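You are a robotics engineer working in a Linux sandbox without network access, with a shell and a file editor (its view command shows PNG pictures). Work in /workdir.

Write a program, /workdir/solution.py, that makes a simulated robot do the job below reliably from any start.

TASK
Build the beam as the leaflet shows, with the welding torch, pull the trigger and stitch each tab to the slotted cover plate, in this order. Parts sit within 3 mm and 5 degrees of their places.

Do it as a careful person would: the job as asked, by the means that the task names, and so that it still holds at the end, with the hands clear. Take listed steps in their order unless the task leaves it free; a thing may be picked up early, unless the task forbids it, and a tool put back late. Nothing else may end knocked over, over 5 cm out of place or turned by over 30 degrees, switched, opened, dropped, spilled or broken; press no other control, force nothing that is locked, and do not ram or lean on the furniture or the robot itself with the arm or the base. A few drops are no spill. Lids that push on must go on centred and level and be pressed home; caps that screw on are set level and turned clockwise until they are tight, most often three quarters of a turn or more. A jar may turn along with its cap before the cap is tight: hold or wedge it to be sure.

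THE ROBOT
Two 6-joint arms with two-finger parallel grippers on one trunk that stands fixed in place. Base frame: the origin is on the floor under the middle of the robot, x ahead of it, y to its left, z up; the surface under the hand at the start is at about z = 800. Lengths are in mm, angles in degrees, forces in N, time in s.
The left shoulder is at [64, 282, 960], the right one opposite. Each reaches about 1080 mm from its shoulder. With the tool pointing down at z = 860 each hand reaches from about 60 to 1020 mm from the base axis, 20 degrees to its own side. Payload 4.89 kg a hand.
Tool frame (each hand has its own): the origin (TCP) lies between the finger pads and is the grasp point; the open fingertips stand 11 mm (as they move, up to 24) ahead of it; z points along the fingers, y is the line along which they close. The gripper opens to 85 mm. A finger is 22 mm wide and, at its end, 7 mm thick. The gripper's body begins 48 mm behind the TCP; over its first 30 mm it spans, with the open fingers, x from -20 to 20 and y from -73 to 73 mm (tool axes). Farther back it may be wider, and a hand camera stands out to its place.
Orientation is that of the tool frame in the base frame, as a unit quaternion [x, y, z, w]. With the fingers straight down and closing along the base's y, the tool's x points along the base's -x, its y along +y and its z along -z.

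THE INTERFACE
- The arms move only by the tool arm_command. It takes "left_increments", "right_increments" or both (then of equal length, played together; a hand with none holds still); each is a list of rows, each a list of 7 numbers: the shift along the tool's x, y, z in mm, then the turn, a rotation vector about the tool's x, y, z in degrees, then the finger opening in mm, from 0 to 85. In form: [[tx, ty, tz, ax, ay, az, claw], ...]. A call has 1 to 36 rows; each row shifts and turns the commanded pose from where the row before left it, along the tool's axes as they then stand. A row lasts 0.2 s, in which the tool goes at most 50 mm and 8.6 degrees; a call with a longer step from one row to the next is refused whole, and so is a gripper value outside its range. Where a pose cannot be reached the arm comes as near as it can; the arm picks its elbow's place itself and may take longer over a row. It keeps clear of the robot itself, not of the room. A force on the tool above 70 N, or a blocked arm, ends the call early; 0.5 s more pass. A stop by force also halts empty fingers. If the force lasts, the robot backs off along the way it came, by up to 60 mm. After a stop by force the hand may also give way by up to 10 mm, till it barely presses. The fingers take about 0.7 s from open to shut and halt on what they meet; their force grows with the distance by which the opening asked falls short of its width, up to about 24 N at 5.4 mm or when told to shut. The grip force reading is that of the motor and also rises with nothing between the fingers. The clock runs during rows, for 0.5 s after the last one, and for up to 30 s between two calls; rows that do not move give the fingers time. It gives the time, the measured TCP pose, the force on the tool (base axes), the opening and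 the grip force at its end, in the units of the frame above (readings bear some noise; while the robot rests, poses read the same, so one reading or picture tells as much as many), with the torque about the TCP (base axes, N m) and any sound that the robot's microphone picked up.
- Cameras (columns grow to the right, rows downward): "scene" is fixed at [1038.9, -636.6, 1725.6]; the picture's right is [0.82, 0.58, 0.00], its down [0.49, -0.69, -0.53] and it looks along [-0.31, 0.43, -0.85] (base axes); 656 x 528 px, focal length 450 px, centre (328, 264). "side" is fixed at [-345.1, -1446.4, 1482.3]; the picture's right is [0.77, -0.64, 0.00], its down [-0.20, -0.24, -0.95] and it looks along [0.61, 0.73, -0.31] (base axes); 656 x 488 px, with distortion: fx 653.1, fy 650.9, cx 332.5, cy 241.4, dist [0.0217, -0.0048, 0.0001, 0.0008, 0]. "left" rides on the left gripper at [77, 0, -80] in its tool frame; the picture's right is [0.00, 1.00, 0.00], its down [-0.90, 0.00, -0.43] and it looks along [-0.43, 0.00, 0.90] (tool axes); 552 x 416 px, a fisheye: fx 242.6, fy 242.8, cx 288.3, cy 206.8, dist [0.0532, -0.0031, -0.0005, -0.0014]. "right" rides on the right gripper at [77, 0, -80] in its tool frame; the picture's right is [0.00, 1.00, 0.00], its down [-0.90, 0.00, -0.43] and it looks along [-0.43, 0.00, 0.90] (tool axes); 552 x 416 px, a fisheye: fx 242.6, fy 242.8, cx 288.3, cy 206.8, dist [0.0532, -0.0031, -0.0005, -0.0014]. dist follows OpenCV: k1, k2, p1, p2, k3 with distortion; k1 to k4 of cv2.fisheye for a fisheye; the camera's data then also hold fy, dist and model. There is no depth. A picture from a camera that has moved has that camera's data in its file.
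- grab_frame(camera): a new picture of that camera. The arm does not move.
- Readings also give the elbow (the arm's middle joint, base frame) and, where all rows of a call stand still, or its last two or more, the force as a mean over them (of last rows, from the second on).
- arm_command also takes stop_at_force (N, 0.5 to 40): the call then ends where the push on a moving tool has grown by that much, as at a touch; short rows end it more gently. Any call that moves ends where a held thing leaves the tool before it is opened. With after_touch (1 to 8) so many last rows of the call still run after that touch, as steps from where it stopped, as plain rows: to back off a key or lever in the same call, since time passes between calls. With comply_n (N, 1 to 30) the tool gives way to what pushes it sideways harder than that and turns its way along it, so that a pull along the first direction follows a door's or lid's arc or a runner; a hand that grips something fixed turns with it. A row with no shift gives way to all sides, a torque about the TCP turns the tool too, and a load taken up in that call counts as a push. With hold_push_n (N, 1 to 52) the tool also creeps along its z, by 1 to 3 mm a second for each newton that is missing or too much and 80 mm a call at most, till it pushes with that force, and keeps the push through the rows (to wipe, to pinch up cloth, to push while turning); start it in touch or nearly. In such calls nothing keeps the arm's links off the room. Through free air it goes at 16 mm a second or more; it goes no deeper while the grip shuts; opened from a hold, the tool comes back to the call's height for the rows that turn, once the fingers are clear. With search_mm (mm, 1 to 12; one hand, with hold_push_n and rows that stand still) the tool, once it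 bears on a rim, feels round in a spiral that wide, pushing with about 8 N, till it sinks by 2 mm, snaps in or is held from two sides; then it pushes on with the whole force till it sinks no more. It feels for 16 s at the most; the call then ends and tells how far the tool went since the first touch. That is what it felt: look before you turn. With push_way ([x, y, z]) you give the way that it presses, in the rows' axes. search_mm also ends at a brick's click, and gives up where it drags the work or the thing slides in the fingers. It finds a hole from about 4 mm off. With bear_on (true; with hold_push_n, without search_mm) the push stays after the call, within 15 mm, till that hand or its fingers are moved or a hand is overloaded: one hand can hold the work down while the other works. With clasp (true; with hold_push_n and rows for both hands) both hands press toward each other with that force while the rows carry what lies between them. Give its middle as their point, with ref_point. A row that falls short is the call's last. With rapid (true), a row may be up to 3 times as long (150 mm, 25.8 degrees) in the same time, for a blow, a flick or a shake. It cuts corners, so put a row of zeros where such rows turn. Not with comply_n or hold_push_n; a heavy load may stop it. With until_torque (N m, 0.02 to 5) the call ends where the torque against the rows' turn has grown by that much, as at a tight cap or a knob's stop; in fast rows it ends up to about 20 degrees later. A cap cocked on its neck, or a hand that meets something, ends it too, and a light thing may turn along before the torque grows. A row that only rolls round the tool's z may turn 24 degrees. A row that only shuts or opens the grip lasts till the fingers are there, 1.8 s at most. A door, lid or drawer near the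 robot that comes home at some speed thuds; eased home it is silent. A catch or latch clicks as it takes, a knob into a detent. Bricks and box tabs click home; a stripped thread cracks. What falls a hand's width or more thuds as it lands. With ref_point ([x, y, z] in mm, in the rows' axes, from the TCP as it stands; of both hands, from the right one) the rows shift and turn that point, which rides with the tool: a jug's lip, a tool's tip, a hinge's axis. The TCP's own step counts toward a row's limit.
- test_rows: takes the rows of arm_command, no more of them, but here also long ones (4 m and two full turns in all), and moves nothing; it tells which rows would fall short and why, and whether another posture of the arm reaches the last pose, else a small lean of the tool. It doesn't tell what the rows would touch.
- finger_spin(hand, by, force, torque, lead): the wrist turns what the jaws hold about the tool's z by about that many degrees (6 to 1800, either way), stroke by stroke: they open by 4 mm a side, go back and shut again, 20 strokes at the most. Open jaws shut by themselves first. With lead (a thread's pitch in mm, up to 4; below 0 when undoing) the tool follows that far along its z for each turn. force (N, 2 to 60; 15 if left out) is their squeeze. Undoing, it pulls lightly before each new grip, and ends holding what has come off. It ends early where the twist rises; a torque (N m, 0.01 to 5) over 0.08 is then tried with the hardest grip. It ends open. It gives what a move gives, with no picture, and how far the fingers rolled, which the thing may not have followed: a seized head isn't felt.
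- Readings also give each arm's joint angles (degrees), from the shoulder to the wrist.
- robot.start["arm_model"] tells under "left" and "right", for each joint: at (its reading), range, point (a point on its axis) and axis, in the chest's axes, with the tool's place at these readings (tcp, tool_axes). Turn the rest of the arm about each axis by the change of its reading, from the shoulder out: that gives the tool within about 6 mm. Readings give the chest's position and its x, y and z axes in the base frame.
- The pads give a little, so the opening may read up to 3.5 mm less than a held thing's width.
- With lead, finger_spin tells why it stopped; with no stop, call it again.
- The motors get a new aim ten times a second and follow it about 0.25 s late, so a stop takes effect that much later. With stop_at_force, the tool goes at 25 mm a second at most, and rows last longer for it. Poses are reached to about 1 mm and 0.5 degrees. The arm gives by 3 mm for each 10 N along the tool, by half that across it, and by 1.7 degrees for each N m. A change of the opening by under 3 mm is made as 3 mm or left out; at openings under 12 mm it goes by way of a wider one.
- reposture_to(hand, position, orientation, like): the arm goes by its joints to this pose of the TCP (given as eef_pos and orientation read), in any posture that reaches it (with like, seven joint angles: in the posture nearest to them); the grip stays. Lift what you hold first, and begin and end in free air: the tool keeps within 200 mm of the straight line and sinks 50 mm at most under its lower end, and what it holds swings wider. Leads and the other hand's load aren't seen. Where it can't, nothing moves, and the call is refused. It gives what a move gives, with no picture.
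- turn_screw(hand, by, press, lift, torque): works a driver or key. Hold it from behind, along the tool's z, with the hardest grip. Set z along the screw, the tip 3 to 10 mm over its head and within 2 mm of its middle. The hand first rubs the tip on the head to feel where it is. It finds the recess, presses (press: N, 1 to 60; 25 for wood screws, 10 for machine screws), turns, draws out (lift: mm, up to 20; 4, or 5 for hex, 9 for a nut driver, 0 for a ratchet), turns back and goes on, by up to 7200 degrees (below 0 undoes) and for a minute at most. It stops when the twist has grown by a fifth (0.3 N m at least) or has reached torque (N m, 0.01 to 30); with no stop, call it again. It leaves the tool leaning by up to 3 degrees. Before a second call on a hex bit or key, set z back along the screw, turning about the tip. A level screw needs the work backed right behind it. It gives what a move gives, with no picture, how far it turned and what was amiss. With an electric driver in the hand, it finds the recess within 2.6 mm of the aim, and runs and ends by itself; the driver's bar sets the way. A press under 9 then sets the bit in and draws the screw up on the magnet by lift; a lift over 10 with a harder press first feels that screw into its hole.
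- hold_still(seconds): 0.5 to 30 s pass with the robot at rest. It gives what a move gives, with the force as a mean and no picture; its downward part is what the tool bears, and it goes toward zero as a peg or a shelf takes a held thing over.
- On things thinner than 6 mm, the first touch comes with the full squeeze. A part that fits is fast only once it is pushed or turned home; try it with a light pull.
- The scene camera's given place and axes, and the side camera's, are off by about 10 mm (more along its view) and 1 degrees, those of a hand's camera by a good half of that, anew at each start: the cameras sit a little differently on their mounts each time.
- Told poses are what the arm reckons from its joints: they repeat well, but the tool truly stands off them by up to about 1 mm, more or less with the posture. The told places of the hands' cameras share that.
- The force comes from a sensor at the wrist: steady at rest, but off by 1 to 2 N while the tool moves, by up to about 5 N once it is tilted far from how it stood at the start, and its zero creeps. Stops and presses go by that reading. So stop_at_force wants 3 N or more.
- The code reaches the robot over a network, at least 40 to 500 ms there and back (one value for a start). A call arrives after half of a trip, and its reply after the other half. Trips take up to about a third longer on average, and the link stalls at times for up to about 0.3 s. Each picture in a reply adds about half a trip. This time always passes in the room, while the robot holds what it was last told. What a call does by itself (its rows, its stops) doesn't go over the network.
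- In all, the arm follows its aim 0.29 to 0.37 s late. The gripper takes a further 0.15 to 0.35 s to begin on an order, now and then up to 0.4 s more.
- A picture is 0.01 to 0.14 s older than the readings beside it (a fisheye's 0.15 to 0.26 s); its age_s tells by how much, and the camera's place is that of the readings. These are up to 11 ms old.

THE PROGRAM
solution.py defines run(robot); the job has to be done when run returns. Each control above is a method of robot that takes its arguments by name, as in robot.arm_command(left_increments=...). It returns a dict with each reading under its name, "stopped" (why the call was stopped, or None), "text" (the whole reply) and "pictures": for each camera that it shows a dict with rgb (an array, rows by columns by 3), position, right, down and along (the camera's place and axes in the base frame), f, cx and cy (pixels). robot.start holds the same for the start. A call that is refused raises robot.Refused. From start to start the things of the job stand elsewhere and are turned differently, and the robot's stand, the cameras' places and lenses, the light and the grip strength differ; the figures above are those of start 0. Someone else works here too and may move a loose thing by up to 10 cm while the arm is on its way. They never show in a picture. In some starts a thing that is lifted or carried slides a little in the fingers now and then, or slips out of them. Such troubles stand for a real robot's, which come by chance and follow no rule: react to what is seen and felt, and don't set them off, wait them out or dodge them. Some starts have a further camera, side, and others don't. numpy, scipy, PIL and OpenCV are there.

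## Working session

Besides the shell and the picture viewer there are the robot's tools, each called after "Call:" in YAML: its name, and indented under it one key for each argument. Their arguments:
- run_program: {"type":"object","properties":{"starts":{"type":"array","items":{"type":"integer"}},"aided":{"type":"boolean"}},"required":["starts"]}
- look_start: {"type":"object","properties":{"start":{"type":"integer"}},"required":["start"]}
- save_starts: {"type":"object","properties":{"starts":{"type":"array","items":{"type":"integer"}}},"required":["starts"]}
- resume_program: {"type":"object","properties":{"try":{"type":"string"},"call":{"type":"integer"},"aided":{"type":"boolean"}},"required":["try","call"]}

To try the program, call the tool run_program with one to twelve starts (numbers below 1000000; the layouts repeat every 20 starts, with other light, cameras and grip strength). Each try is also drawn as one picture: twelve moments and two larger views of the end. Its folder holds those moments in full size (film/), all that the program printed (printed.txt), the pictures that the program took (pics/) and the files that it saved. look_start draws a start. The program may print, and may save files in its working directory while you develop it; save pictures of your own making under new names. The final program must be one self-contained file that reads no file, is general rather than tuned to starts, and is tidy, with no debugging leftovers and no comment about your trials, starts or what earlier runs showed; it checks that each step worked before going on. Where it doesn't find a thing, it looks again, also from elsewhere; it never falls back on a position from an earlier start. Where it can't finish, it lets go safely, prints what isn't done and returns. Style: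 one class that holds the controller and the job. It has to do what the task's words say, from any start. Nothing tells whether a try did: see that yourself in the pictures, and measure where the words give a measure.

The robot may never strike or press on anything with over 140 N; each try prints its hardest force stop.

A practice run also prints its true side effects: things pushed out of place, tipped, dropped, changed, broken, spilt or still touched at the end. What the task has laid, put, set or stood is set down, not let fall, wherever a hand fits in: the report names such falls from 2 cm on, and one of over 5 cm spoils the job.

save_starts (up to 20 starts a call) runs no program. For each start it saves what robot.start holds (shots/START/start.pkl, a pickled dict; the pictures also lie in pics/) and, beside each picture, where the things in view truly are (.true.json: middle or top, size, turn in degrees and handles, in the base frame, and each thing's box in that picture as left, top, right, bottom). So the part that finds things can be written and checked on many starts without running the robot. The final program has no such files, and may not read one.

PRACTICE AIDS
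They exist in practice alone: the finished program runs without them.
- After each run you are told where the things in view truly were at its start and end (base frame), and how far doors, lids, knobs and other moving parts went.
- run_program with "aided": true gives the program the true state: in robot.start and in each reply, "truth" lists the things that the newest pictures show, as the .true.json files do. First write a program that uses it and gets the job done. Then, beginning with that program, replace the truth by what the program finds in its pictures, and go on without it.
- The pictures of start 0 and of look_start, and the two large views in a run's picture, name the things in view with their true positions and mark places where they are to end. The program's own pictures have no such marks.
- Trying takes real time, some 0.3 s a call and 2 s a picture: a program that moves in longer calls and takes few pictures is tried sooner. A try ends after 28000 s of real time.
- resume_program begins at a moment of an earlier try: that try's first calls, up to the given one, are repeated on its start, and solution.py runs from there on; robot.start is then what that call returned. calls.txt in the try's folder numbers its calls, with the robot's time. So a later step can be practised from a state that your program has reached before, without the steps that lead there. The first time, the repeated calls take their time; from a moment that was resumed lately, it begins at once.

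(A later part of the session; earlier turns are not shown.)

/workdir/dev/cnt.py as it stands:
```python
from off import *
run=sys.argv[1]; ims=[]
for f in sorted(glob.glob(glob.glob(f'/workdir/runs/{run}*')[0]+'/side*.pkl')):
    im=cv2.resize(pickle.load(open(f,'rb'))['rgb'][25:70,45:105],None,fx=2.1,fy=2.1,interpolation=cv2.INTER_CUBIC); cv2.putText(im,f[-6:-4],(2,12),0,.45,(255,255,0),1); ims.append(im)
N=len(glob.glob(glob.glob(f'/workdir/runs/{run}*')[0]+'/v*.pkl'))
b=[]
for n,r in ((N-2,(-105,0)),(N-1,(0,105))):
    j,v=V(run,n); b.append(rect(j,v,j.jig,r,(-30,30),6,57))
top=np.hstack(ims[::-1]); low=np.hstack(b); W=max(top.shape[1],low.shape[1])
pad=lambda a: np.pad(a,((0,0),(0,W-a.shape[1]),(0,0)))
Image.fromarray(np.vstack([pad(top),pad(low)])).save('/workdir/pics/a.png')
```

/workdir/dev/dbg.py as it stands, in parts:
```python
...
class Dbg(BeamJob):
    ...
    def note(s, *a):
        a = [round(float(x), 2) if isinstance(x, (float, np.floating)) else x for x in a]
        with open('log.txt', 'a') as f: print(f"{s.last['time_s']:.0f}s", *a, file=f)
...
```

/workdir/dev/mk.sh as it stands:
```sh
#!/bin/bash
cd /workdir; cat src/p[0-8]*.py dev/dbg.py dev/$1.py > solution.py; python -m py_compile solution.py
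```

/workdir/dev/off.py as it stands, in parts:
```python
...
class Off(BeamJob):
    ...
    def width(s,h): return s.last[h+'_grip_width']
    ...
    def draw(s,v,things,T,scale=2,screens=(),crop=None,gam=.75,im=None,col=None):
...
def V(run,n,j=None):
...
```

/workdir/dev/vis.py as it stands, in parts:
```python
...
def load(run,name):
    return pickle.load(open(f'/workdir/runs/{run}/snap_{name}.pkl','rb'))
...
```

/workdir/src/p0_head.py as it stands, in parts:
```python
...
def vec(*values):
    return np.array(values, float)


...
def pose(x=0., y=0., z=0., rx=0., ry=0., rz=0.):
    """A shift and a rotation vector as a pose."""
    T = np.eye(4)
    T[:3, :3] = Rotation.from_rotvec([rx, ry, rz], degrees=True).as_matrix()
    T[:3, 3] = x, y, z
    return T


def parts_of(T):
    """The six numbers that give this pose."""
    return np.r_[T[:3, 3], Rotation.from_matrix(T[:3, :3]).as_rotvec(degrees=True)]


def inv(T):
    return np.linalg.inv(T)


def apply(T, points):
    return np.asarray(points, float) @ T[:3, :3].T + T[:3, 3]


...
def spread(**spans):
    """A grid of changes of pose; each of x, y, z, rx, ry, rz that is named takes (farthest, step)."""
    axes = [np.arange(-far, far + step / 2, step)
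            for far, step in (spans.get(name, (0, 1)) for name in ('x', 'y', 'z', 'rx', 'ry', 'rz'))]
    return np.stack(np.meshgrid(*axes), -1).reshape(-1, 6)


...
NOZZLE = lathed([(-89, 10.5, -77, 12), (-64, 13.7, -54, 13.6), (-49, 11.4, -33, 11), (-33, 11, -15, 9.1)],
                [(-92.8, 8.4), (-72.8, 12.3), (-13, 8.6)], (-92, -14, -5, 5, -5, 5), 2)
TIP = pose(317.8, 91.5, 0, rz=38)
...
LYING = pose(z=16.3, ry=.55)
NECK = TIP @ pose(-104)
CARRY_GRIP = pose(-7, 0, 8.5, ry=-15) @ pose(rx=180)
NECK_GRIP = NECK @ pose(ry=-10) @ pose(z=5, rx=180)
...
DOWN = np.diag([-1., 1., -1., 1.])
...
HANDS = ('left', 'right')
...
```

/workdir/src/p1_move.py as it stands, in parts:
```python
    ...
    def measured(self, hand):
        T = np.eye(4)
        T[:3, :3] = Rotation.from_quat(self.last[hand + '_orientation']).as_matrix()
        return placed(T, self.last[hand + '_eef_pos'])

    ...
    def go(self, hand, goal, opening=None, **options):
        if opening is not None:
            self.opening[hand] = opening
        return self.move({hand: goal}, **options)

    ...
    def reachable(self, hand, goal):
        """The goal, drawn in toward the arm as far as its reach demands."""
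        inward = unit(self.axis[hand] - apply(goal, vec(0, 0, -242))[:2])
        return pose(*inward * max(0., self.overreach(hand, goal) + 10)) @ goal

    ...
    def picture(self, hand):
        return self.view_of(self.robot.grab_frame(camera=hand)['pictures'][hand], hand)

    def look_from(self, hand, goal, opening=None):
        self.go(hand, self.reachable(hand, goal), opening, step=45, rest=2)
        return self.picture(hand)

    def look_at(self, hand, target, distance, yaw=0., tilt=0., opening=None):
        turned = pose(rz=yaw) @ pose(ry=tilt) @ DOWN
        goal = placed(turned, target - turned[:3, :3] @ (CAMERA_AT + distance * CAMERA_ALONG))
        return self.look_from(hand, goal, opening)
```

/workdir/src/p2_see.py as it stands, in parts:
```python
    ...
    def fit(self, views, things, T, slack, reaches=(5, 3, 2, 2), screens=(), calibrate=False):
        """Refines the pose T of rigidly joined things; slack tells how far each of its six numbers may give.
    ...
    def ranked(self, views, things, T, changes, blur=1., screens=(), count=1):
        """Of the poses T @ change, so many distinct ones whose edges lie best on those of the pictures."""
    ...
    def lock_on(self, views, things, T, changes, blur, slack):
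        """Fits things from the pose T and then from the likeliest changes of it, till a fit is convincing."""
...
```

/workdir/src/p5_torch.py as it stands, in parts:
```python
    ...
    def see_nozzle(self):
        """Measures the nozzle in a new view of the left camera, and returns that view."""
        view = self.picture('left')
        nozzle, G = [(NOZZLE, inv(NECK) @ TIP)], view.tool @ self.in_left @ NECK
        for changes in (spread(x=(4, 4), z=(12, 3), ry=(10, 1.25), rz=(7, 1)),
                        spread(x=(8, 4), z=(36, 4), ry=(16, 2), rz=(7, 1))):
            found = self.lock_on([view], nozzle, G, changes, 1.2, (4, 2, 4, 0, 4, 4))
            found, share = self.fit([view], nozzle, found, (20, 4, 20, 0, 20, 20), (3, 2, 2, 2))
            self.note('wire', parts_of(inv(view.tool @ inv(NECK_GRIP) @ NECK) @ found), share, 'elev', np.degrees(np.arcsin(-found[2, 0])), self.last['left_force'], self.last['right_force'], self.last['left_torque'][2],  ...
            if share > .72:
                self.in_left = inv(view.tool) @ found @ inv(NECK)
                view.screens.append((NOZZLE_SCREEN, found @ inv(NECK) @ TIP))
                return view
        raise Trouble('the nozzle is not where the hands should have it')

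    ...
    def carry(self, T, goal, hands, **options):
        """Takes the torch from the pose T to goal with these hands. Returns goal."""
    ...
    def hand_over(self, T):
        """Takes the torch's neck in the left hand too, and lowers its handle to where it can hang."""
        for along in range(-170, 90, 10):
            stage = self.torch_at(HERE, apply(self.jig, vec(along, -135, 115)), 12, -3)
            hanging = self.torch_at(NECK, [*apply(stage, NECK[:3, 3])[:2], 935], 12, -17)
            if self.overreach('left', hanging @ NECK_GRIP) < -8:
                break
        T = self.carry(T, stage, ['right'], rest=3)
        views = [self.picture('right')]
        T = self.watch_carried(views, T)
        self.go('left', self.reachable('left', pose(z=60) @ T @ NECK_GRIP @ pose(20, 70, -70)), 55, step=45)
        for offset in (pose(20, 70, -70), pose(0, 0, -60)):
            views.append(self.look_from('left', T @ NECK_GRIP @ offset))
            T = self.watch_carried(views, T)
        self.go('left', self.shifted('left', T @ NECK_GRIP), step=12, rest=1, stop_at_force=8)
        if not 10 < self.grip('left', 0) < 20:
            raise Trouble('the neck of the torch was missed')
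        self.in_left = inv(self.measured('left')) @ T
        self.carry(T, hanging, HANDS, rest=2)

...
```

View /workdir/pics/a.png

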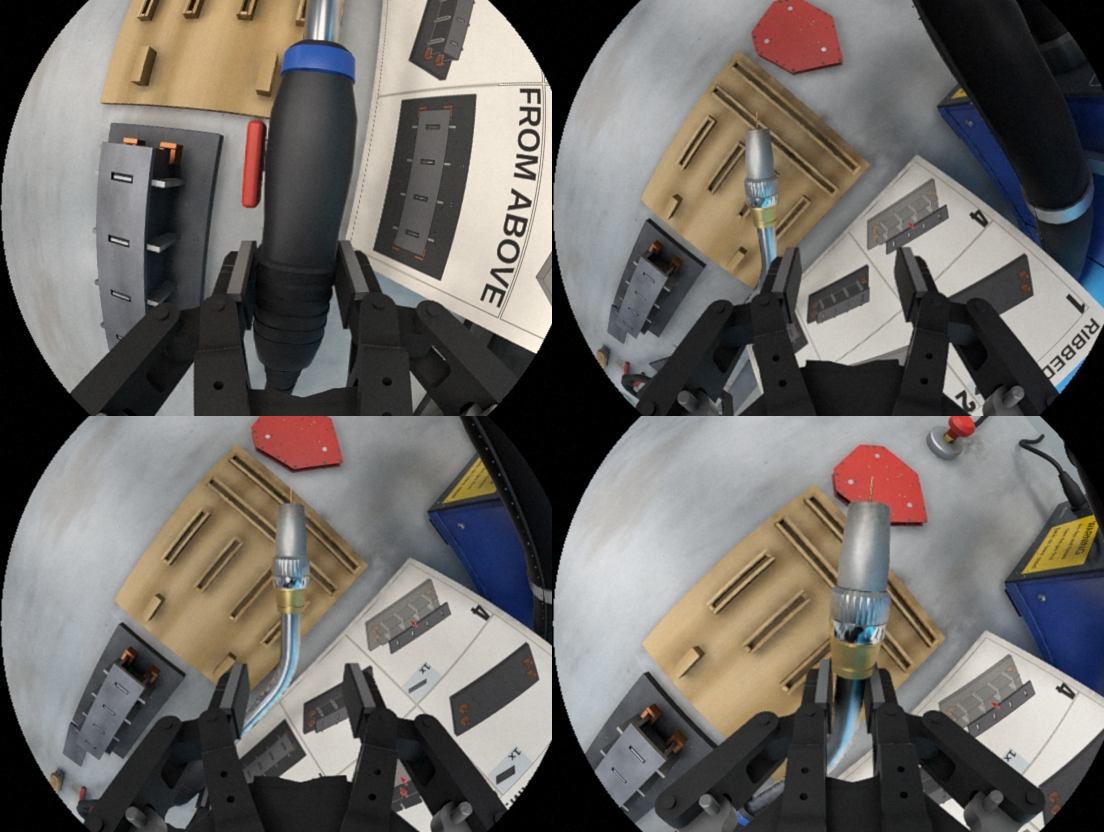

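```bash
cd /workdir/dev; cat > t30.py <<'E'
from off import *
run=sys.argv[1]; ims=[]
for n in map(int,sys.argv[2:]):
    j,v=V(run,n); d=pickle.load(open(glob.glob(f'/workdir/runs/{run}*')[0]+f'/v{n:03d}.pkl','rb'))
    nozzle,G=[(NOZZLE, inv(NECK) @ TIP)], v.tool @ j.in_left @ NECK
    found=j.lock_on([v],nozzle,G,spread(x=(4, 4), z=(12, 3), ry=(10, 1.25), rz=(7, 1)),1.2,(4,2,4,0,4,4))
    found,share=j.fit([v],nozzle,found,(20,4,20,0,20,20),(3,2,2,2))
    t=d['truth'].get('gas nozzle')
    print(n,parts_of(inv(v.tool @ inv(NECK_GRIP) @ NECK) @ found),share, t and (vec(*t['centre'])-apply(found@inv(NECK)@TIP,(-31.5,0,0)))@found[:3,:3], j.width('left'))
    ims.append(j.draw(v,nozzle,found,4,crop=(240,50,380,290)))
Image.fromarray(np.hstack(ims)).save('/workdir/pics/a.png')
E
python t30.py 053 6 7; python t30.py 053 6 >/dev/null; cp ../pics/a.png ../pics/b.png; python t30.py 051 6; python -c "
from PIL import Image; import numpy as np
Image.fromarray(np.hstack([np.array(Image.open(f'../pics/{k}.png')) for k in 'ba'])).save('../pics/a.png')"
```

```text
6 [ 6.08 -0.5   5.72 -0.01 -4.61 -3.75] 0.6195652173913043 [ -5.21  -2.44 -11.31] 18.4
7 [ 6.1  -0.47  5.92  0.06 -4.24 -3.82] 0.6413043478260869 [ -5.16  -2.4  -11.02] 18.4
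6 [ 1.35 -0.66 -1.31 -0.17 -2.18 -3.79] 0.9560439560439561 [ 0.28  0.4  -1.07] 17.6
```

View /workdir/pics/a.png

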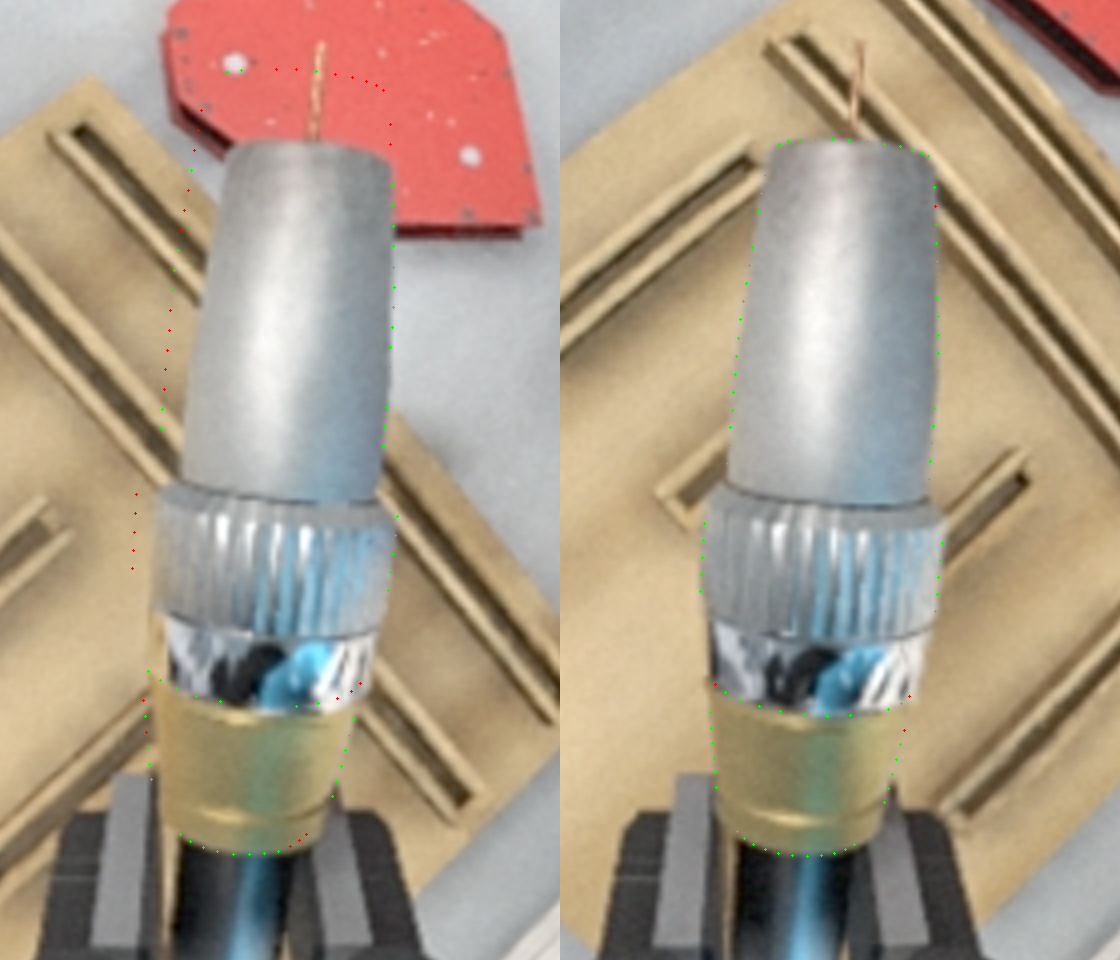

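```bash
cd /workdir/dev; cat > t31.py <<'E'
from off import *
j,v=V('053',6)
nozzle,G=[(NOZZLE, inv(NECK) @ TIP)], v.tool @ j.in_left @ NECK
N=v.tool @ inv(NECK_GRIP) @ NECK
print('prior',parts_of(inv(N)@G))
f,s=j.fit([v],nozzle,N@pose(1.35,-.66,-1.31,0,-2.18,-3.79),(20,4,20,0,20,20),(3,2,2,2)); print(parts_of(inv(N)@f),s)
t=time.time()
for st in j.ranked([v],nozzle,G,spread(x=(4, 4), z=(12, 3), ry=(10, 1.25), rz=(7, 1)),1.2,count=30):
    f,s=j.fit([v],nozzle,st,(4,2,4,0,4,4),(5,4,3,2,2)); print(parts_of(inv(N)@st),parts_of(inv(N)@f),round(s,2))
print(time.time()-t)
for n in (3,4,5):
    j,v=V('053',n); d=pickle.load(open(glob.glob(f'/workdir/runs/053*')[0]+f'/v{n:03d}.pkl','rb')); print(n,{k:t['centre'] for k,t in d['truth'].items() if 'nozzle' in k or 'torch' in k}, j.T is not None and apply(j.T@TIP,(-31.5,0,0)))
j,v=V('053',6); print(apply(j.T@TIP,(-31.5,0,0)))
E
python t31.py
```

```text
prior [ 2.    2.13 -0.14  0.09  0.01  0.81]
[ 1.51 -1.07 -0.86  0.03 -1.08 -3.67] 0.5108695652173914
[ 2.    2.14 -3.14  0.15 -8.73 -6.19] [ 1.58  0.8  -4.16  0.21 -7.13 -5.72] 0.55
[ 2.    2.13 -0.14  0.09  0.01 -1.19] [ 1.8   1.81 -0.26  0.08 -0.76 -1.3 ] 0.49
[ 6.    2.18  5.86  0.12 -3.73 -6.19] [ 6.15 -0.11  5.74  0.01 -4.45 -4.15] 0.66
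[-2.    2.06 11.86  0.12 -3.73 -5.19] [-1.87  3.47 12.12  0.07 -5.12 -5.68] 0.63
[ 2.    2.13 -0.14  0.08  1.26  1.82] [2.03 1.76 0.06 0.08 1.41 2.09] 0.53
[ 2.    2.13 -0.14  0.08  1.26 -3.18] [ 1.81  2.67  0.02  0.07  1.04 -3.65] 0.41
[ 2.    2.15 -9.14  0.14 -6.24 -1.19] [ 2.68  2.53 -8.24  0.16 -7.44 -1.83] 0.47
[ 2.    2.14 -6.14  0.16 -9.99  2.8 ] [ 2.13  1.3  -6.59  0.07 -9.17  3.65] 0.41
[-2.    2.08 -3.14  0.03  8.76 -6.18] [-2.35  0.29 -3.74  0.14  9.62 -5.32] 0.63
[2.   2.12 8.86 0.06 5.01 2.82] [2.37 2.32 7.78 0.02 5.29 2.15] 0.55
[-2.    2.08 -3.14  0.03  8.76 -4.18] [-2.19  1.63 -3.32  0.06  7.77 -3.34] 0.5
[ 6.    2.17 11.86  0.12 -3.73 -5.19] [ 6.34  1.41 12.5   0.19 -1.98 -4.93] 0.52
[ 6.    2.18  2.86  0.02 10.01 -2.18] [ 5.91  2.63  2.5  -0.01 10.33 -2.63] 0.43
[-2.    2.07  2.86  0.16 -9.98 -5.2 ] [-2.17  1.86  2.8   0.19 -9.18 -5.05] 0.5
[ 2.    2.13 -0.14  0.09  0.02 -5.19] [ 1.7   2.34 -0.56  0.1   0.12 -5.73] 0.43
[ 2.    2.13 -0.14  0.05  6.26  4.82] [ 2.48  2.77 -0.17  0.04  5.86  4.33] 0.4
[ 2.    2.12  8.86  0.05  6.26 -1.18] [ 2.28  2.25  9.33  0.03  6.78 -1.68] 0.42
[ 6.    2.18  5.86  0.1  -1.24 -0.19] [ 6.21  1.78  6.87  0.1  -1.06 -0.39] 0.43
[ 2.    2.11 11.86  0.03  8.76  4.82] [ 1.97  1.82 12.3   0.03  9.45  5.18] 0.44
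[ 6.    2.2  -6.14  0.11 -2.49  5.81] [ 5.41  1.8  -5.62  0.09 -1.9   5.61] 0.37
[ 2.    2.15 -9.14  0.12 -3.74  0.81] [ 1.67  1.8  -8.84  0.12 -3.61  0.87] 0.38
[ 2.    2.12  8.86  0.02 10.01  1.82] [ 1.71  2.6   8.12 -0.04 11.2   1.28] 0.47
[6.   2.18 5.86 0.04 7.51 6.82] [6.01 1.92 5.08 0.08 6.84 6.75] 0.45
[-2.    2.06 11.86  0.16 -9.99 -3.2 ] [ -1.64   3.81  11.17   0.29 -11.04  -4.93] 0.54
[ 6.    2.18  2.86  0.02 10.01  0.82] [ 6.31  1.57  3.17  0.02 10.68  0.8 ] 0.43
[ 6.    2.17 11.86  0.02 10.01 -1.18] [ 5.5   2.17 11.61  0.03  9.47 -0.97] 0.38
[ 2.    2.14 -3.14  0.13 -4.99  4.81] [ 1.88  2.22 -2.34  0.12 -4.43  4.43] 0.38
[ 2.    2.11 11.86  0.05  6.26 -6.18] [ 1.6   2.11 10.54 -0.01  6.19 -7.17] 0.63
[ 2.    2.13  2.86  0.02 10.01 -2.18] [ 1.64  1.33  2.58  0.03  9.63 -2.04] 0.46
[ 2.    2.15 -9.14  0.13 -4.99 -3.19] [ 2.72  1.61 -8.95  0.1  -5.85 -2.99] 0.42
1.442807674407959
3 {'welding torch': [819.0, 37.0, 917.0], 'torch trigger': [844.0, -37.0, 912.0], 'gas nozzle': [775.0, 206.0, 930.0]} False
4 {'welding torch': [819.0, 37.0, 918.0], 'torch trigger': [844.0, -37.0, 912.0], 'gas nozzle': [775.0, 207.0, 930.0]} [774.96 208.21 920.23]
5 {'welding torch': [819.0, 37.0, 918.0], 'torch trigger': [844.0, -37.0, 912.0], 'gas nozzle': [776.0, 207.0, 930.0]} [775.18 206.53 928.95]
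[775.35 207.   930.57]
```

```bash
cd /workdir/dev; cat > t32.py <<'E'
from off import *
files=[]
for run in ('040','041','042','043','044','045','046','047','048','049','050','051','053'):
    for f in sorted(glob.glob(f'/workdir/runs/{run}*/v*.pkl')):
        d=pickle.load(open(f,'rb'))
        if 'see_nozzle' in d['by'] and d['hand']=='left': files.append((run,int(f[-7:-4]),d['truth'].get('gas nozzle')))
print(len(files))
t0=time.time()
for run,n,t in files[::3]+files[-2:]:
    j,v=V(run,n); nozzle=[(NOZZLE, inv(NECK) @ TIP)]; N=v.tool @ inv(NECK_GRIP) @ NECK
    found=j.lock_on([v],nozzle,N@pose(1,-.5),spread(x=(8, 4), z=(12, 3), ry=(15, 1.25), rz=(7, 1)),1.2,(4,2,4,0,4,4))
    found,share=j.fit([v],nozzle,found,(20,4,20,0,20,20),(3,2,2,2))
    print(run,n,parts_of(inv(N) @ found),round(share,2), t and (vec(*t['centre'])-apply(found@inv(NECK)@TIP,(-31.5,0,0)))@found[:3,:3], j.width('left'))
print(time.time()-t0)
E
python t32.py
```

```text
188
040 6 [ 1.07 -0.76  1.04  0.02  0.58 -4.09] 0.95 [ 0.28  0.32 -0.33] 18.0
040 11 [ 0.35 -0.48  0.33  0.   -3.87 -0.03] 0.93 [-0.42  0.36 -2.1 ] 15.8
040 14 [ 0.38 -0.69  1.48 -0.01 -8.19  0.22] 0.87 [ 0.14  0.13 -1.23] 15.8
040 17 [  0.55  -0.61   1.31  -0.05 -11.86  -0.39] 0.92 [ 0.32 -0.14 -1.82] 16.6
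040 20 [  0.68  -0.58   1.65   0.02 -13.44  -0.24] 0.88 [ 0.42 -0.01 -1.61] 15.8
040 23 [  0.64  -0.55   2.45  -0.06 -14.52  -0.51] 0.94 [ 0.16  0.14 -1.28] 16.6
041 6 [ 1.31 -0.7   0.07  0.02  0.66 -4.19] 0.97 [ 0.41 -0.29 -0.75] 18.0
041 11 [ 0.62 -0.58 -0.73  0.   -3.77  0.06] 0.88 [ 0.2   0.41 -1.6 ] 15.8
041 14 [ 0.8  -0.62  0.17  0.01 -4.99  0.42] 0.93 [-0.2  -0.3  -1.13] 15.8
041 17 [ 1.01 -0.58  0.5   0.02 -9.53 -0.25] 0.94 [-0.17  0.17 -1.47] 15.8
041 20 [  1.65  -0.66   1.18  -0.03 -11.35  -0.68] 0.92 [-0.32 -0.24 -1.32] 16.6
041 23 [ 2.66 -0.95  1.67  0.25  0.86 -4.85] 0.96 [ 0.07 -0.25 -1.17] 18.0
042 8 [ 1.18 -0.76  0.88  0.02  0.56 -4.47] 0.9 [ 0.25  0.39 -1.21] 18.0
042 14 [ 0.66 -0.65  0.41  0.   -4.62  0.07] 0.93 [ 0.28 -0.14 -1.14] 15.8
042 20 [ 0.63 -0.71  0.78 -0.02 -7.97  0.21] 0.9 [ 0.01  0.04 -0.92] 15.8
042 26 [ 1.17 -0.75  1.42  0.   -7.46 -0.08] 0.91 [-0.18 -0.23 -1.57] 16.6
042 32 [ 1.95 -0.65  2.13  0.02 -7.09 -0.34] 0.95 [ 0.25  0.62 -1.84] 16.6
042 38 [ 4.15 -1.23  2.45 -0.14  0.6  -5.38] 0.89 [ 0.62  0.09 -0.75] 18.4
042 49 [ 0.44 -0.48  0.41 -0.   -0.95 -0.16] 0.92 [ 0.05  0.41 -1.27] 15.8
042 55 [ 0.54 -0.69  2.2  -0.02 -9.11 -0.84] 0.91 [-0.32  0.05 -1.47] 16.6
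042 61 [  1.88  -0.6    5.31   0.02 -10.89  -0.32] 0.93 [-0.27  0.08 -1.22] 15.8
042 67 [  2.2   -0.74   6.07  -0.03 -10.49  -0.67] 0.91 [-0.12  0.38 -0.79] 16.6
042 78 [ 1.58 -0.68  0.11  0.01  0.21 -5.56] 0.95 [ 0.34  0.04 -0.83] 18.4
042 84 [ 0.62 -0.54 -0.75 -0.   -2.96 -0.17] 0.94 [ 0.11  0.   -1.78] 15.8
042 90 [ 0.77 -0.71  1.33 -0.01 -7.38 -0.68] 0.87 [-0.05  0.49 -0.84] 16.6
042 96 [ 0.92 -0.56  0.83  0.01 -8.69 -0.24] 0.95 [-0.16  0.54 -1.67] 15.8
042 102 [ 1.98 -0.88  1.2   0.2   0.99 -4.88] 0.98 [-0.12 -0.28 -0.95] 18.0
043 3 [ 1.15 -0.69  3.75 -0.02 -9.14  0.24] 0.91 [ 0.65  0.54 -2.05] 15.8
043 6 [ 1.28 -0.79  4.11 -0.09 -8.11  0.73] 0.89 [-0.01 -0.04 -0.95] 15.8
043 9 [ 1.44 -0.66  3.88  0.03 -8.72  0.72] 0.89 [ 0.04 -0.28 -2.09] 15.5
043 12 [  1.75  -0.71   4.58   0.03 -10.76   0.89] 0.93 [-0.23  0.13 -1.84] 15.5
043 15 [  1.87  -0.79   5.36   0.05 -11.36   0.63] 0.85 [-0.03  0.55 -1.11] 15.8
043 18 [  2.16  -0.62   5.48   0.05 -12.6    0.69] 0.87 [-0.51  0.26 -1.83] 15.5
043 21 [  2.47  -0.65   5.68   0.13 -12.37   1.16] 0.91 [ 0.16  0.12 -1.76] 15.5
043 24 [  1.64  -0.45   4.22   0.09 -17.27   0.5 ] 0.72 [ 1.89  0.49 -2.85] 15.5
043 27 [  4.79  -1.74  12.51  -0.13 -13.3    1.07] 0.57 [-1.48 -1.52  4.58] 16.6
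045 8 [ 1.04 -0.54  1.05  0.03  0.37 -2.16] 0.97 [ 0.33 -0.3  -0.08] 16.6
045 12 [ 1.01 -0.65  1.2  -0.03 -4.57  0.49] 0.95 [ 0.23  0.68 -1.03] 16.0
045 15 [ 0.88 -0.7   1.74 -0.02 -6.1   0.59] 0.92 [-0.17  0.71 -0.83] 16.0
045 18 [ 0.87 -0.71  1.31  0.04 -7.    0.73] 0.95 [ 0.27  0.42 -1.32] 16.0
045 21 [ 0.82 -0.62  1.55  0.03 -6.9   0.68] 0.93 [ 0.19  0.56 -1.22] 15.7
045 24 [ 0.83 -0.72  2.05  0.01 -6.53  1.04] 0.91 [-0.11  0.72 -1.03] 15.7
045 27 [ 0.91 -0.77  1.62  0.01 -7.04  1.28] 0.92 [-0.13  0.72 -1.55] 15.7
045 30 [ 0.85 -0.71  1.81  0.   -7.34  1.17] 0.96 [ 0.43  0.26 -1.08] 15.7
045 33 [ 0.82 -0.73  2.07 -0.06 -7.29  1.36] 0.91 [-0.43  0.39 -1.72] 15.7
045 36 [ 0.89 -0.74  1.96 -0.01 -7.46  1.4 ] 0.96 [-0.26  0.45 -2.1 ] 15.7
045 39 [ 0.9  -0.67  1.92 -0.06 -7.59  1.43] 0.96 [-0.37  0.69 -1.45] 15.7
045 42 [ 0.98 -0.69  2.03 -0.09 -7.73  1.61] 0.93 [-0.69  0.49 -1.04] 15.7
045 45 [ 1.05 -0.66  2.05  0.05 -7.98  1.63] 0.93 [-0.84  1.1  -1.47] 15.4
045 48 [ 1.15 -0.64  2.42  0.04 -7.89  1.85] 0.93 [ 0.2   1.12 -1.26] 15.4
045 51 [  1.78  -0.53   3.88  -0.02 -20.38   0.14] 0.91 [-0.19  0.11 -1.39] 16.0
047 8 [ 0.98 -0.72  1.66 -0.08  0.47 -4.31] 0.93 [ 0.43  0.1  -0.45] 18.0
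047 12 [  0.36  -0.67   1.17  -0.03 -11.11  -0.71] 0.85 [-0.28  0.22 -1.79] 16.6
047 15 [  0.53  -0.62   1.82   0.04 -12.76  -1.29] 0.93 [ 0.05  0.26 -1.17] 16.6
047 18 [  0.78  -0.7    2.44  -0.08 -13.59  -1.32] 0.91 [-0.04 -0.08 -1.3 ] 16.6
047 21 [  1.09  -0.55   2.8    0.03 -13.72  -1.34] 0.93 [-0.26 -0.03 -1.81] 16.6
047 25 [ 1.16 -0.76  3.18  0.02  1.6  -4.81] 0.96 [-0.08 -0.53 -0.82] 18.0
048 10 [ 0.61 -0.59  0.59 -0.02 -7.3   1.11] 0.91 [-0.86 -0.17 -0.79] 15.6
048 13 [ -5.77  -1.16 -11.7    0.19 -11.13   7.67] 0.38 [ 67.37 -55.66  33.62] 0.0
051 10 [ 1.09 -0.71 -1.93 -0.02 -6.84 -0.62] 0.95 [-0.02  0.27 -1.01] 16.4
051 13 [  9.43  -0.94   6.19   0.02 -18.28   1.03] 0.89 [-0.73  0.5  -0.63] 15.6
051 16 [ 10.49  -1.12   8.36  -0.14 -20.72  -0.3 ] 0.87 [-0.66 -0.23 -1.13] 16.0
053 6 [ 1.51 -0.78 -0.4   0.19 -0.83 -5.15] 0.95 [ 0.04 -0.07 -0.79] 18.4
053 6 [ 1.51 -0.78 -0.4   0.19 -0.83 -5.15] 0.95 [ 0.04 -0.07 -0.79] 18.4
053 7 [ 1.51 -0.64 -0.47  0.19 -0.94 -5.27] 0.93 [ 0.06 -0.06 -0.8 ] 18.4
46.84095311164856
```

```bash
cd /workdir; python - <<'E'
p='src/p5_torch.py'; s=open(p).read()
s=s.replace('''        nozzle, G = [(NOZZLE, inv(NECK) @ TIP)], view.tool @ self.in_left @ NECK
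        for changes in (spread(x=(4, 4), z=(12, 3), ry=(10, 1.25), rz=(7, 1)),
                        spread(x=(8, 4), z=(36, 4), ry=(16, 2), rz=(7, 1))):
            found = self.lock_on([view], nozzle, G, changes, 1.2, (4, 2, 4, 0, 4, 4))
''','''        nozzle = [(NOZZLE, inv(NECK) @ TIP)]
        for held, changes in ((self.in_left, spread(x=(4, 4), z=(12, 3), ry=(10, 1.25), rz=(7, 1))),
                              (inv(NECK_GRIP), spread(x=(8, 4), y=(1, 2), z=(9, 3), ry=(20, 1.25), rz=(8, 1))),
                              (self.in_left, spread(x=(8, 4), z=(36, 4), ry=(16, 2), rz=(7, 1)))):
            found = self.lock_on([view], nozzle, view.tool @ held @ NECK, changes, 1.2, (4, 2, 4, 0, 4, 4))
''')
s=s.replace("self.in_left = inv(self.measured('left')) @ T\n        self.carry(T, hanging","self.in_left = inv(NECK_GRIP)\n        self.carry(T, hanging")
open(p,'w').write(s)
E
dev/mk.sh r8
```

```text
(no output)
```

Call:
resume_program:
  try: "033_start15"
  call: 366
  aided: true

```text
start 15: the program crashed; ended at 855 s after 45 calls; force stops 0; side effects: none; picture: runs/054_start15/film.png
truly, at the start (base frame, mm): long notched rail middle [765.0, 247.0, 829.0], turned 0.0 degrees; long notched rail middle [765.0, 207.0, 829.0], turned 0.0 degrees; short cross rib middle [684.0, 137.0, 831.0], turned -90.0 degrees; short cross rib middle [738.0, 137.0, 831.0], turned -90.0 degrees; short cross rib middle [792.0, 137.0, 831.0], turned -90.0 degrees; short cross rib middle [846.0, 137.0, 831.0], turned -90.0 degrees; slotted cover plate middle [765.0, 41.0, 827.0], turned 0.0 degrees; welding torch middle [895.0, -291.0, 814.0], turned -144.0 degrees; beam jig middle [735.0, -135.0, 813.0], turned -90.0 degrees; steel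 test coupon middle [700.0, -335.0, 803.0], turned -86.0 degrees; welding magnet middle [705.0, 326.0, 808.0], turned 10.0 degrees; magnetic earth clamp middle [695.0, 465.0, 831.0], turned -90.0 degrees; trigger mode dial middle [880.0, 445.0, 1068.0], turned to 0.0 degrees (shut 0.0, open 70.0); gas nozzle middle [870.0, -117.0, 813.0], turned -144.0 degrees; steel test coupon middle [850.0, -356.0, 803.0], turned -109.0 degrees; beam parts board middle [765.0, 135.0, 812.0], turned -90.0 degrees
truly, at the end (base frame, mm): long notched rail middle [715.0, -136.0, 832.0], turned -90.0 degrees; long notched rail middle [755.0, -136.0, 832.0], turned -90.0 degrees; short cross rib middle [735.0, -211.0, 834.0], turned 0.0 degrees; short cross rib middle [735.0, -161.0, 834.0], turned 0.0 degrees; short cross rib middle [736.0, -111.0, 834.0], turned 0.0 degrees; short cross rib middle [736.0, -61.0, 834.0], turned 0.0 degrees; slotted cover plate middle [735.0, -136.0, 854.0], turned -90.0 degrees; welding torch middle [795.0, -190.0, 933.0], turned -137.0 degrees; gas nozzle middle [747.0, -33.0, 996.0], turned -137.0 degrees; torch trigger middle [822.0, -258.0, 905.0], slid to -0.0 (shut 0.0, open 4.0); beam jig middle [735.0, -135.0, 813.0], turned -90.0 degrees; beam parts board middle [765.0, 135.0, 812.0], turned -90.0 degrees; leaflet middle [1015.0, 110.0, 933.0], turned -90.0 degrees; steel test coupon middle [700.0, -335.0, 803.0], turned -86.0 degrees; steel test coupon middle [858.0, -358.0, 803.0], turned -117.0 degrees; flat steel plate middle [1021.0, -308.0, 803.0], turned -79.0 degrees
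truly, parts that move: trigger mode dial turns from 0 (shut) to 70 (open) degrees: 0 at the start, 0 to 0 on the way, 0 at the end; torch trigger slides from 0 (shut) to 4 (open) mm: -0 at the start, -0 to 4 on the way, -0 at the end
Stitching was broken off: the torch slipped out of a hand.
Traceback (most recent call last):
  File "solution.py", line 1140, in run
    j.weld(); j.survey()
    ~~~~~~^^
  File "solution.py", line 1042, in weld
    T = self.hand_back()
  File "solution.py", line 921, in hand_back
    T = self.regrip(CARRY_GRIP)
  File "solution.py", line 908, in regrip
    T = self.watch_hanging()
  File "solution.py", line 842, in watch_hanging
    views = [self.see_nozzle(), self.picture('right')]
             ~~~~~~~~~~~~~~~^^
  File "solution.py", line 1098, in see_nozzle
    v = BeamJob.see_nozzle(s)
  File "solution.py", line 832, in see_nozzle
    found = self.lock_on([view], nozzle, view.tool @ held @ NECK, changes, 1.2, (4, 2, 4, 0, 4, 4))
  File "solution.py", line 497, in lock_on
    for start in self.ranked(views, things, T, changes, blur, count=30):
                 ~~~~~~~~~~~^^^^^^^^^^^^^^^^^^^^^^^^^^^^^^^^^^^^^^^^^^^
  File "solution.py", line 481, in ranked
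    step = self.sample(soft, pixels + blur * normals) - self.sample(soft, pixels - blur * normals)
           ~~~~~~~~~~~^^^^^^^^^^^^^^^^^^^^^^^^^^^^^^^
  File "solution.py", line 405, in sample
    return cv2.remap(image, pixels[..., 0], pixels[..., 1], cv2.INTER_LINEAR, borderMode=cv2.BORDER_REPLICATE)
           ~~~~~~~~~^^^^^^^^^^^^^^^^^^^^^^^^^^^^^^^^^^^^^^^^^^^^^^^^^^^^^^^^^^^^^^^^^^^^^^^^^^^^^^^^^^^^^^^^^^
cv2.error: OpenCV(4.12.0) /io/opencv/modules/imgproc/src/imgwarp.cpp:1713: error: (-215:Assertion failed) dst.cols < SHRT_MAX && dst.rows < SHRT_MAX && src.cols < SHRT_MAX && src.rows < SHRT_MAX in function 'remap'
```

```bash
cd /workdir; grep -v " pic " runs/054*/log.txt | cut -c1-200; python dev/cnt.py 054
```

```text
740s spot torch 0.94
752s refresh torch [ 1.21 -1.43  1.09] 0.89
783s watch [-3.81 -2.92  2.26 -5.38  0.85  6.47] 0.94
783s    ypr [ 4.37 -4.06  3.06] H [869.57 -80.53 911.82] tip [754.3  228.94 929.45]
791s watch [-0.17  0.06  0.5   0.31  0.51  0.07] 0.9
791s    ypr [ 4.41 -4.57  2.74] H [869.6  -80.45 911.36] tip [754.1  228.72 932.3 ]
793s watch [0.99 0.15 0.56 0.63 0.34 0.16] 0.87
793s    ypr [ 4.43 -4.91  2.09] H [869.57 -79.28 911.22] tip [753.91 229.62 935.07]
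809s wire [ 1.64 -0.62 -0.96 -0.14 -1.29 -5.98] 0.93 elev -15.64 [-0.9, -0.9, -6.9] [1.8, -0.4, 0.9] -0.68 18.4 85.2
809s watch [-0.13  0.06 -0.71  2.8  -0.92  0.01] 0.8
809s    ypr [  5.42 -16.91  -5.42] H [843.41 -69.45 860.88] tip [724.24 222.15 961.56]
819s wire [ 1.89 -0.74 -0.44  2.73 -0.48 -6.96] 0.91 elev -14.72 [-1.4, -0.9, -6.1] [0.6, 0.0, -0.3] -0.75 19.2 85.2
819s watch [-0.04 -0.09 -0.2  -2.2  -0.26  0.09] 0.75
819s    ypr [  4.22 -16.68  -3.11] H [839.01 -71.04 864.2 ] tip [725.59 224.42 960.18]
828s MOVE None ['heard: click'] ['stitch_tabs', 'regrip', 'grip', 'go']
828s regrip 40.4 12.5 [0.7, 0.3, -0.7]
835s wire [ 3.71 -0.78 -5.27  0.13 -3.55 -0.83] 0.93 elev 1.93 [1.1, 5.4, 1.2] [-5.2, -6.5, -11.7] -0.47 16.4 40.4
840s wire [ 3.89 -0.74 -4.94  0.1  -6.13 -0.61] 0.99 elev 17.18 [-1.9, 14.2, 1.0] [-2.7, -15.5, -11.4] -0.36 16.4 40.0
840s refresh jig [1.29 0.51 0.11] 0.9
846s wire [  7.11  -1.12  -1.1    0.06 -15.74  -1.27] 0.88 elev 24.36 [-5.2, 15.6, -3.2] [0.7, -17.6, -8.5] -0.36 16.8 40.4
851s MOVE stopped in row 12 (right hand): the held thing left the tool; the commanded pose is now the measured one [] ['run', 'weld', 'stitch_tabs', 'carry']
854s wire [  2.51  -1.07   2.7   -0.83 -17.7    5.86] 0.35 elev 35.03 [0.1, -0.7, -5.9] [-5.0, -0.7, -0.9] -0.02 16.0 85.2Traceback (most recent call last):
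  File "/workdir/dev/cnt.py", line 9, in <module>
    top=np.hstack(ims[::-1]); low=np.hstack(b); W=max(top.shape[1],low.shape[1])
    return _nx.concatenate(arrs, 1, dtype=dtype, casting=casting)
           ~~~~~~~~~~~~~~~^^^^^^^^^^^^^^^^^^^^^^^^^^^^^^^^^^^^^^^
ValueError: need at least one array to concatenate
```

```bash
cd /workdir; grep -E "wire|lag|regrip " runs/047*/log.txt | grep -v " pic "| cut -c1-200 | head -24; echo; grep -E "wire|lag|regrip " runs/045*/log.txt | grep -v " pic "| cut -c1-200 | head -12; python - <<'E'
from PIL import Image
import glob
f=sorted(glob.glob('runs/054_start15/film/*')); print(f)
ims=[Image.open(x) for x in f]
W,H=ims[0].size
o=Image.new('RGB',(W*2,H))
for k,i in enumerate([8,10]): o.paste(ims[i],(k%2*W,k//2*H))
o.save('pics/a.png')
E
```

```text
480s wire [ 0.89 -0.76  1.71 -0.04  0.55 -3.63] 0.97 elev -13.46 [2.8, -1.7, 0.0] [1.4, 0.4, -1.0] -0.57 17.6 85.3
488s wire [ 0.97 -0.72  1.61 -2.35  0.49 -4.3 ] 0.95 elev -13.72 [2.3, -1.3, 0.4] [0.9, -0.4, -1.0] -0.58 18.0 85.3
501s regrip 42.1 14.5 [0.4, -0.9, -1.4]
506s wire [ 0.27 -0.45  0.96 -0.57 -2.51  0.06] 0.9 elev 1.37 [1.4, 4.0, 1.4] [-1.4, -5.0, -12.1] -0.52 15.8 41.0
511s wire [ 0.27 -0.47  1.08 -0.56 -4.73 -0.29] 0.89 elev 16.92 [-3.5, 7.9, 3.1] [2.9, -8.8, -13.6] -0.56 15.8 41.0
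515s wire [  0.35  -0.67   1.15  -0.58 -11.18  -0.76] 0.86 elev 27.14 [-5.1, 11.0, 1.2] [6.6, -12.1, -12.5] -0.61 16.6 42.1
520s wire [  0.51  -0.66   1.78  -0.56 -12.83  -1.1 ] 0.91 elev 40.4 [-6.8, 12.3, -2.1] [10.0, -14.7, -10.6] -0.46 16.6 41.8
520s wire [  0.49  -0.64   1.85  -0.55 -12.71  -1.13] 0.92 elev 40.52 [-6.8, 12.3, -2.1] [10.0, -14.7, -10.6] -0.46 16.6 41.8
520s   lag [ 3.77 -1.67 -0.08] [-4.97  5.83  5.99]
526s wire [  0.52  -0.62   1.84  -0.53 -12.7   -1.34] 0.93 elev 40.56 [-6.8, 11.8, -3.0] [9.7, -13.1, -7.5] -0.53 16.6 42.1
526s   lag [ 3.5  -1.83 -0.01] [-3.92  5.66  5.41]
539s wire [  0.6   -0.69   2.1   -0.54 -13.24  -1.27] 0.95 elev 39.99 [-6.6, 11.4, -2.4] [7.9, -13.2, -8.5] -0.49 16.6 41.8
539s   lag [ 3.45 -1.49  0.04] [-4.67  5.37  5.69]
545s wire [  0.7   -0.66   2.2   -0.52 -13.28  -1.46] 0.94 elev 39.92 [-5.8, 12.5, -3.5] [10.0, -13.3, -8.1] -0.55 16.9 40.0
545s   lag [ 3.3  -1.41 -0.38] [-4.4   4.89  4.87]
558s wire [  0.79  -0.7    2.43  -0.53 -13.6   -1.38] 0.91 elev 39.72 [-5.8, 10.8, -0.8] [9.6, -12.1, -10.5] -0.54 16.6 40.0
558s   lag [ 3.59 -0.79  0.2 ] [-4.12  5.44  5.47]
564s wire [  0.89  -0.57   2.54  -0.53 -13.62  -1.38] 0.95 elev 39.6 [-6.7, 10.1, -1.7] [9.1, -11.5, -9.3] -0.49 16.6 40.0
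564s   lag [ 3.31 -0.95 -0.1 ] [-4.59  4.74  5.19]
577s wire [  0.95  -0.62   2.65  -0.53 -13.87  -1.41] 0.92 elev 39.49 [-6.9, 10.8, -1.8] [9.6, -11.9, -9.2] -0.53 16.6 40.0
577s   lag [ 3.62 -1.01 -0.18] [-3.95  4.88  5.18]
583s wire [  1.1   -0.54   2.75  -0.53 -13.79  -1.43] 0.92 elev 39.46 [-6.9, 9.3, -1.8] [10.3, -9.9, -8.3] -0.54 16.6 39.6
583s   lag [ 3.79 -0.88 -0.2 ] [-3.88  4.46  4.88]
596s wire [  1.18  -0.66   2.95  -0.56 -13.89  -1.23] 0.89 elev 39.39 [-6.8, 10.6, -1.4] [10.7, -11.3, -10.3] -0.61 16.6 39.6

518s wire [ 0.97 -0.66  0.63 -0.28 -0.15 -2.  ] 0.94 elev -13.99 [-0.8, -2.5, -4.7] [-0.7, -0.1, -0.6] -1.09 16.6 85.1
526s wire [ 1.11 -0.56  1.32 -3.17  0.79 -2.14] 0.96 elev -13.14 [-0.7, -2.4, -4.7] [-0.4, -0.4, 0.2] -1.07 16.6 85.1
542s regrip 42.2 19.6 [0.0, -1.5, -1.2]
548s wire [ 1.05 -0.57  0.75 -1.43 -2.96  0.17] 0.88 elev 1.04 [-0.9, -0.1, 4.0] [-0.9, -1.9, -13.1] -0.77 16.0 41.9
553s wire [ 1.04 -0.52  0.77 -1.43 -4.    0.23] 0.93 elev 17.79 [-1.0, -2.0, 6.1] [0.2, 0.4, -14.8] -0.84 16.0 41.6
558s wire [ 0.99 -0.64  1.08 -1.43 -4.75  0.42] 0.96 elev 33.55 [-2.8, -0.3, 7.9] [3.6, -1.4, -16.8] -0.62 16.0 41.6
563s wire [ 0.94 -0.64  1.44 -1.43 -6.2   0.49] 0.93 elev 46.39 [-6.2, 3.6, 7.6] [8.4, -5.1, -17.8] -0.61 16.0 41.3
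563s wire [ 0.91 -0.64  1.73 -1.43 -6.03  0.49] 0.95 elev 46.54 [-6.2, 3.6, 7.6] [8.4, -5.1, -17.8] -0.61 16.0 41.3
571s wire [ 0.89 -0.7   1.71 -1.43 -6.12  0.52] 0.91 elev 46.61 [-5.2, 3.9, 8.5] [7.0, -4.8, -16.7] -0.56 16.0 41.3
574s wire [ 0.91 -0.68  1.59 -1.43 -6.14  0.5 ] 0.89 elev 46.61 [-5.7, 4.0, 8.3] [7.8, -4.6, -17.0] -0.62 16.0 41.3
582s wire [ 0.84 -0.67  1.4  -1.43 -6.7   0.58] 0.93 elev 46.04 [-5.1, 5.7, 6.1] [5.9, -6.9, -16.2] -0.48 16.0 41.3
587s wire [ 0.88 -0.7   1.21 -1.43 -7.14  0.62] 0.96 elev 45.65 [-5.3, 5.3, 7.2] [7.1, -6.3, -15.6] -0.54 16.0 41.3
['runs/054_start15/film/00_733s.png', 'runs/054_start15/film/01_733s.png', 'runs/054_start15/film/02_734s.png', 'runs/054_start15/film/03_734s.png', 'runs/054_start15/film/04_734s.png', 'runs/054_start15/film/05_781s.png', 'runs/054_start15/film/06_781s.png', 'runs/054_start15/film/07_825s.png', 'runs/054_start15/film/08_825s.png', 'runs/054_start15/film/09_825s.png', 'runs/054_start15/film/10_855s.png', 'runs/054_start15/film/11_855s.png']
```

View /workdir/pics/a.png

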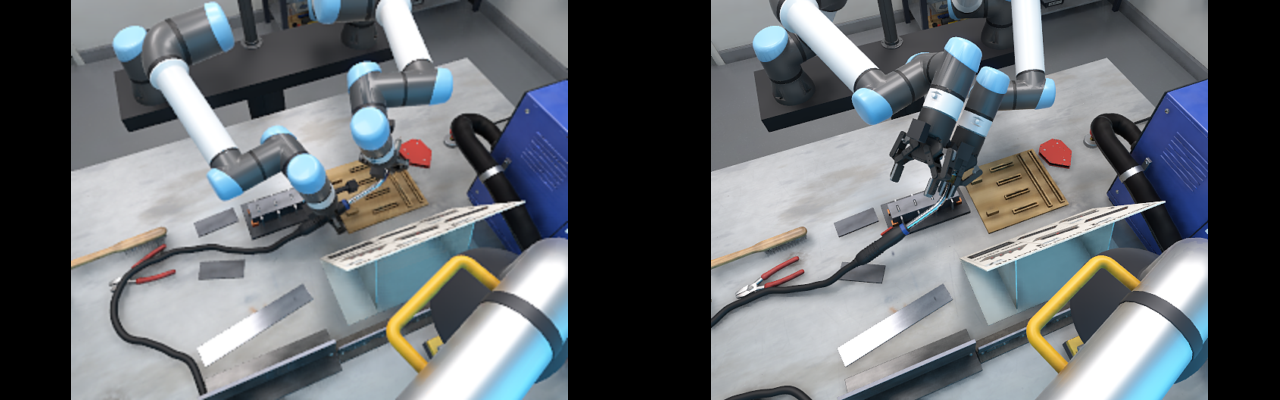

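```bash
cd /workdir/dev; cat > t33.py <<'E'
from off import *
for s in (6,2,15):
    d=pickle.load(open(f'/workdir/runs/033_start{s}/built.pkl','rb'))
    print(s,d.keys(), {h:parts_of(d['aim'][h]) for h in HANDS if 'aim' in d})
for run in ('045','047','054'):
    j,v=V(run,1); print(run,parts_of(inv(pose(400,400,1060)@DOWN)@j.measured('left')))
    j,v=V(run,2); print(run, j.measured('right')[:3,3], parts_of(inv(j.torch@LYING@CARRY_GRIP@pose(z=-90))@j.measured('right')))
E
python t33.py
```

```text
6 dict_keys(['aim', 'opening', 'axis', 'mount', 'jig', 'board', 'count', 'states']) {'left': array([ 400.,  400., 1060.,    0.,  180.,    0.]), 'right': array([ 400., -400., 1060.,    0.,  180.,    0.])}
2 dict_keys(['aim', 'opening', 'axis', 'mount', 'jig', 'board', 'count', 'states']) {'left': array([ 400.,  400., 1060.,    0.,  180.,    0.]), 'right': array([ 400., -400., 1060.,    0.,  180.,    0.])}
15 dict_keys(['aim', 'opening', 'axis', 'mount', 'jig', 'board', 'count', 'states']) {'left': array([ 400.,  400., 1060.,    0.,  180.,    0.]), 'right': array([ 700.2 , -136.98,  925.  ,  127.25,  127.31,    0.  ])}
045 [-1.3  -0.3   0.5  -0.11 -0.11  0.11]
045 [ 781.8 -342.6  913.6] [ 0.54 -0.02 -1.49 -0.14  0.09  0.1 ]
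047 [ 2.5  -2.1  -0.6   0.23  0.23 -0.11]
047 [ 782.8 -443.2  912.1] [-0.87  0.56 -0.31 -0.09 -0.47  0.16]
054 [ 0.1  -4.2   2.2  -0.23 -2.41 -0.23]
054 [ 929.5 -440.   910.3] [ 2.95  1.    2.54  0.35 -0.24 -0.34]
```

```bash
cd /workdir; python - <<'E'
p='src/p1_move.py'; s=open(p).read()
s=s.replace('''        self.go(hand, self.reachable(hand, goal), opening, step=45, rest=2)
        return self.picture(hand)
''','''        self.go(hand, self.reachable(hand, goal), opening, step=45, rest=2)
        lag = parts_of(inv(self.measured(hand)) @ self.aim[hand])
        if np.linalg.norm(lag[:3]) > 1.8 or np.linalg.norm(lag[3:]) > .8:
            self.last = self.robot.hold_still(seconds=.5)
            self.note('SYNC', hand, lag, parts_of(inv(self.measured(hand)) @ self.aim[hand]))
            self.aim[hand] = self.measured(hand)
        return self.picture(hand)
''')
open(p,'w').write(s)
p='src/p5_torch.py'; s=open(p).read()
s=s.replace("spread(x=(8, 4), y=(1, 2), z=(9, 3), ry=(20, 1.25), rz=(8, 1))","spread(x=(8, 4), z=(9, 3), ry=(20, 1.25), rz=(8, 1))")
open(p,'w').write(s)
E
dev/mk.sh r8
```

```text
(no output)
```

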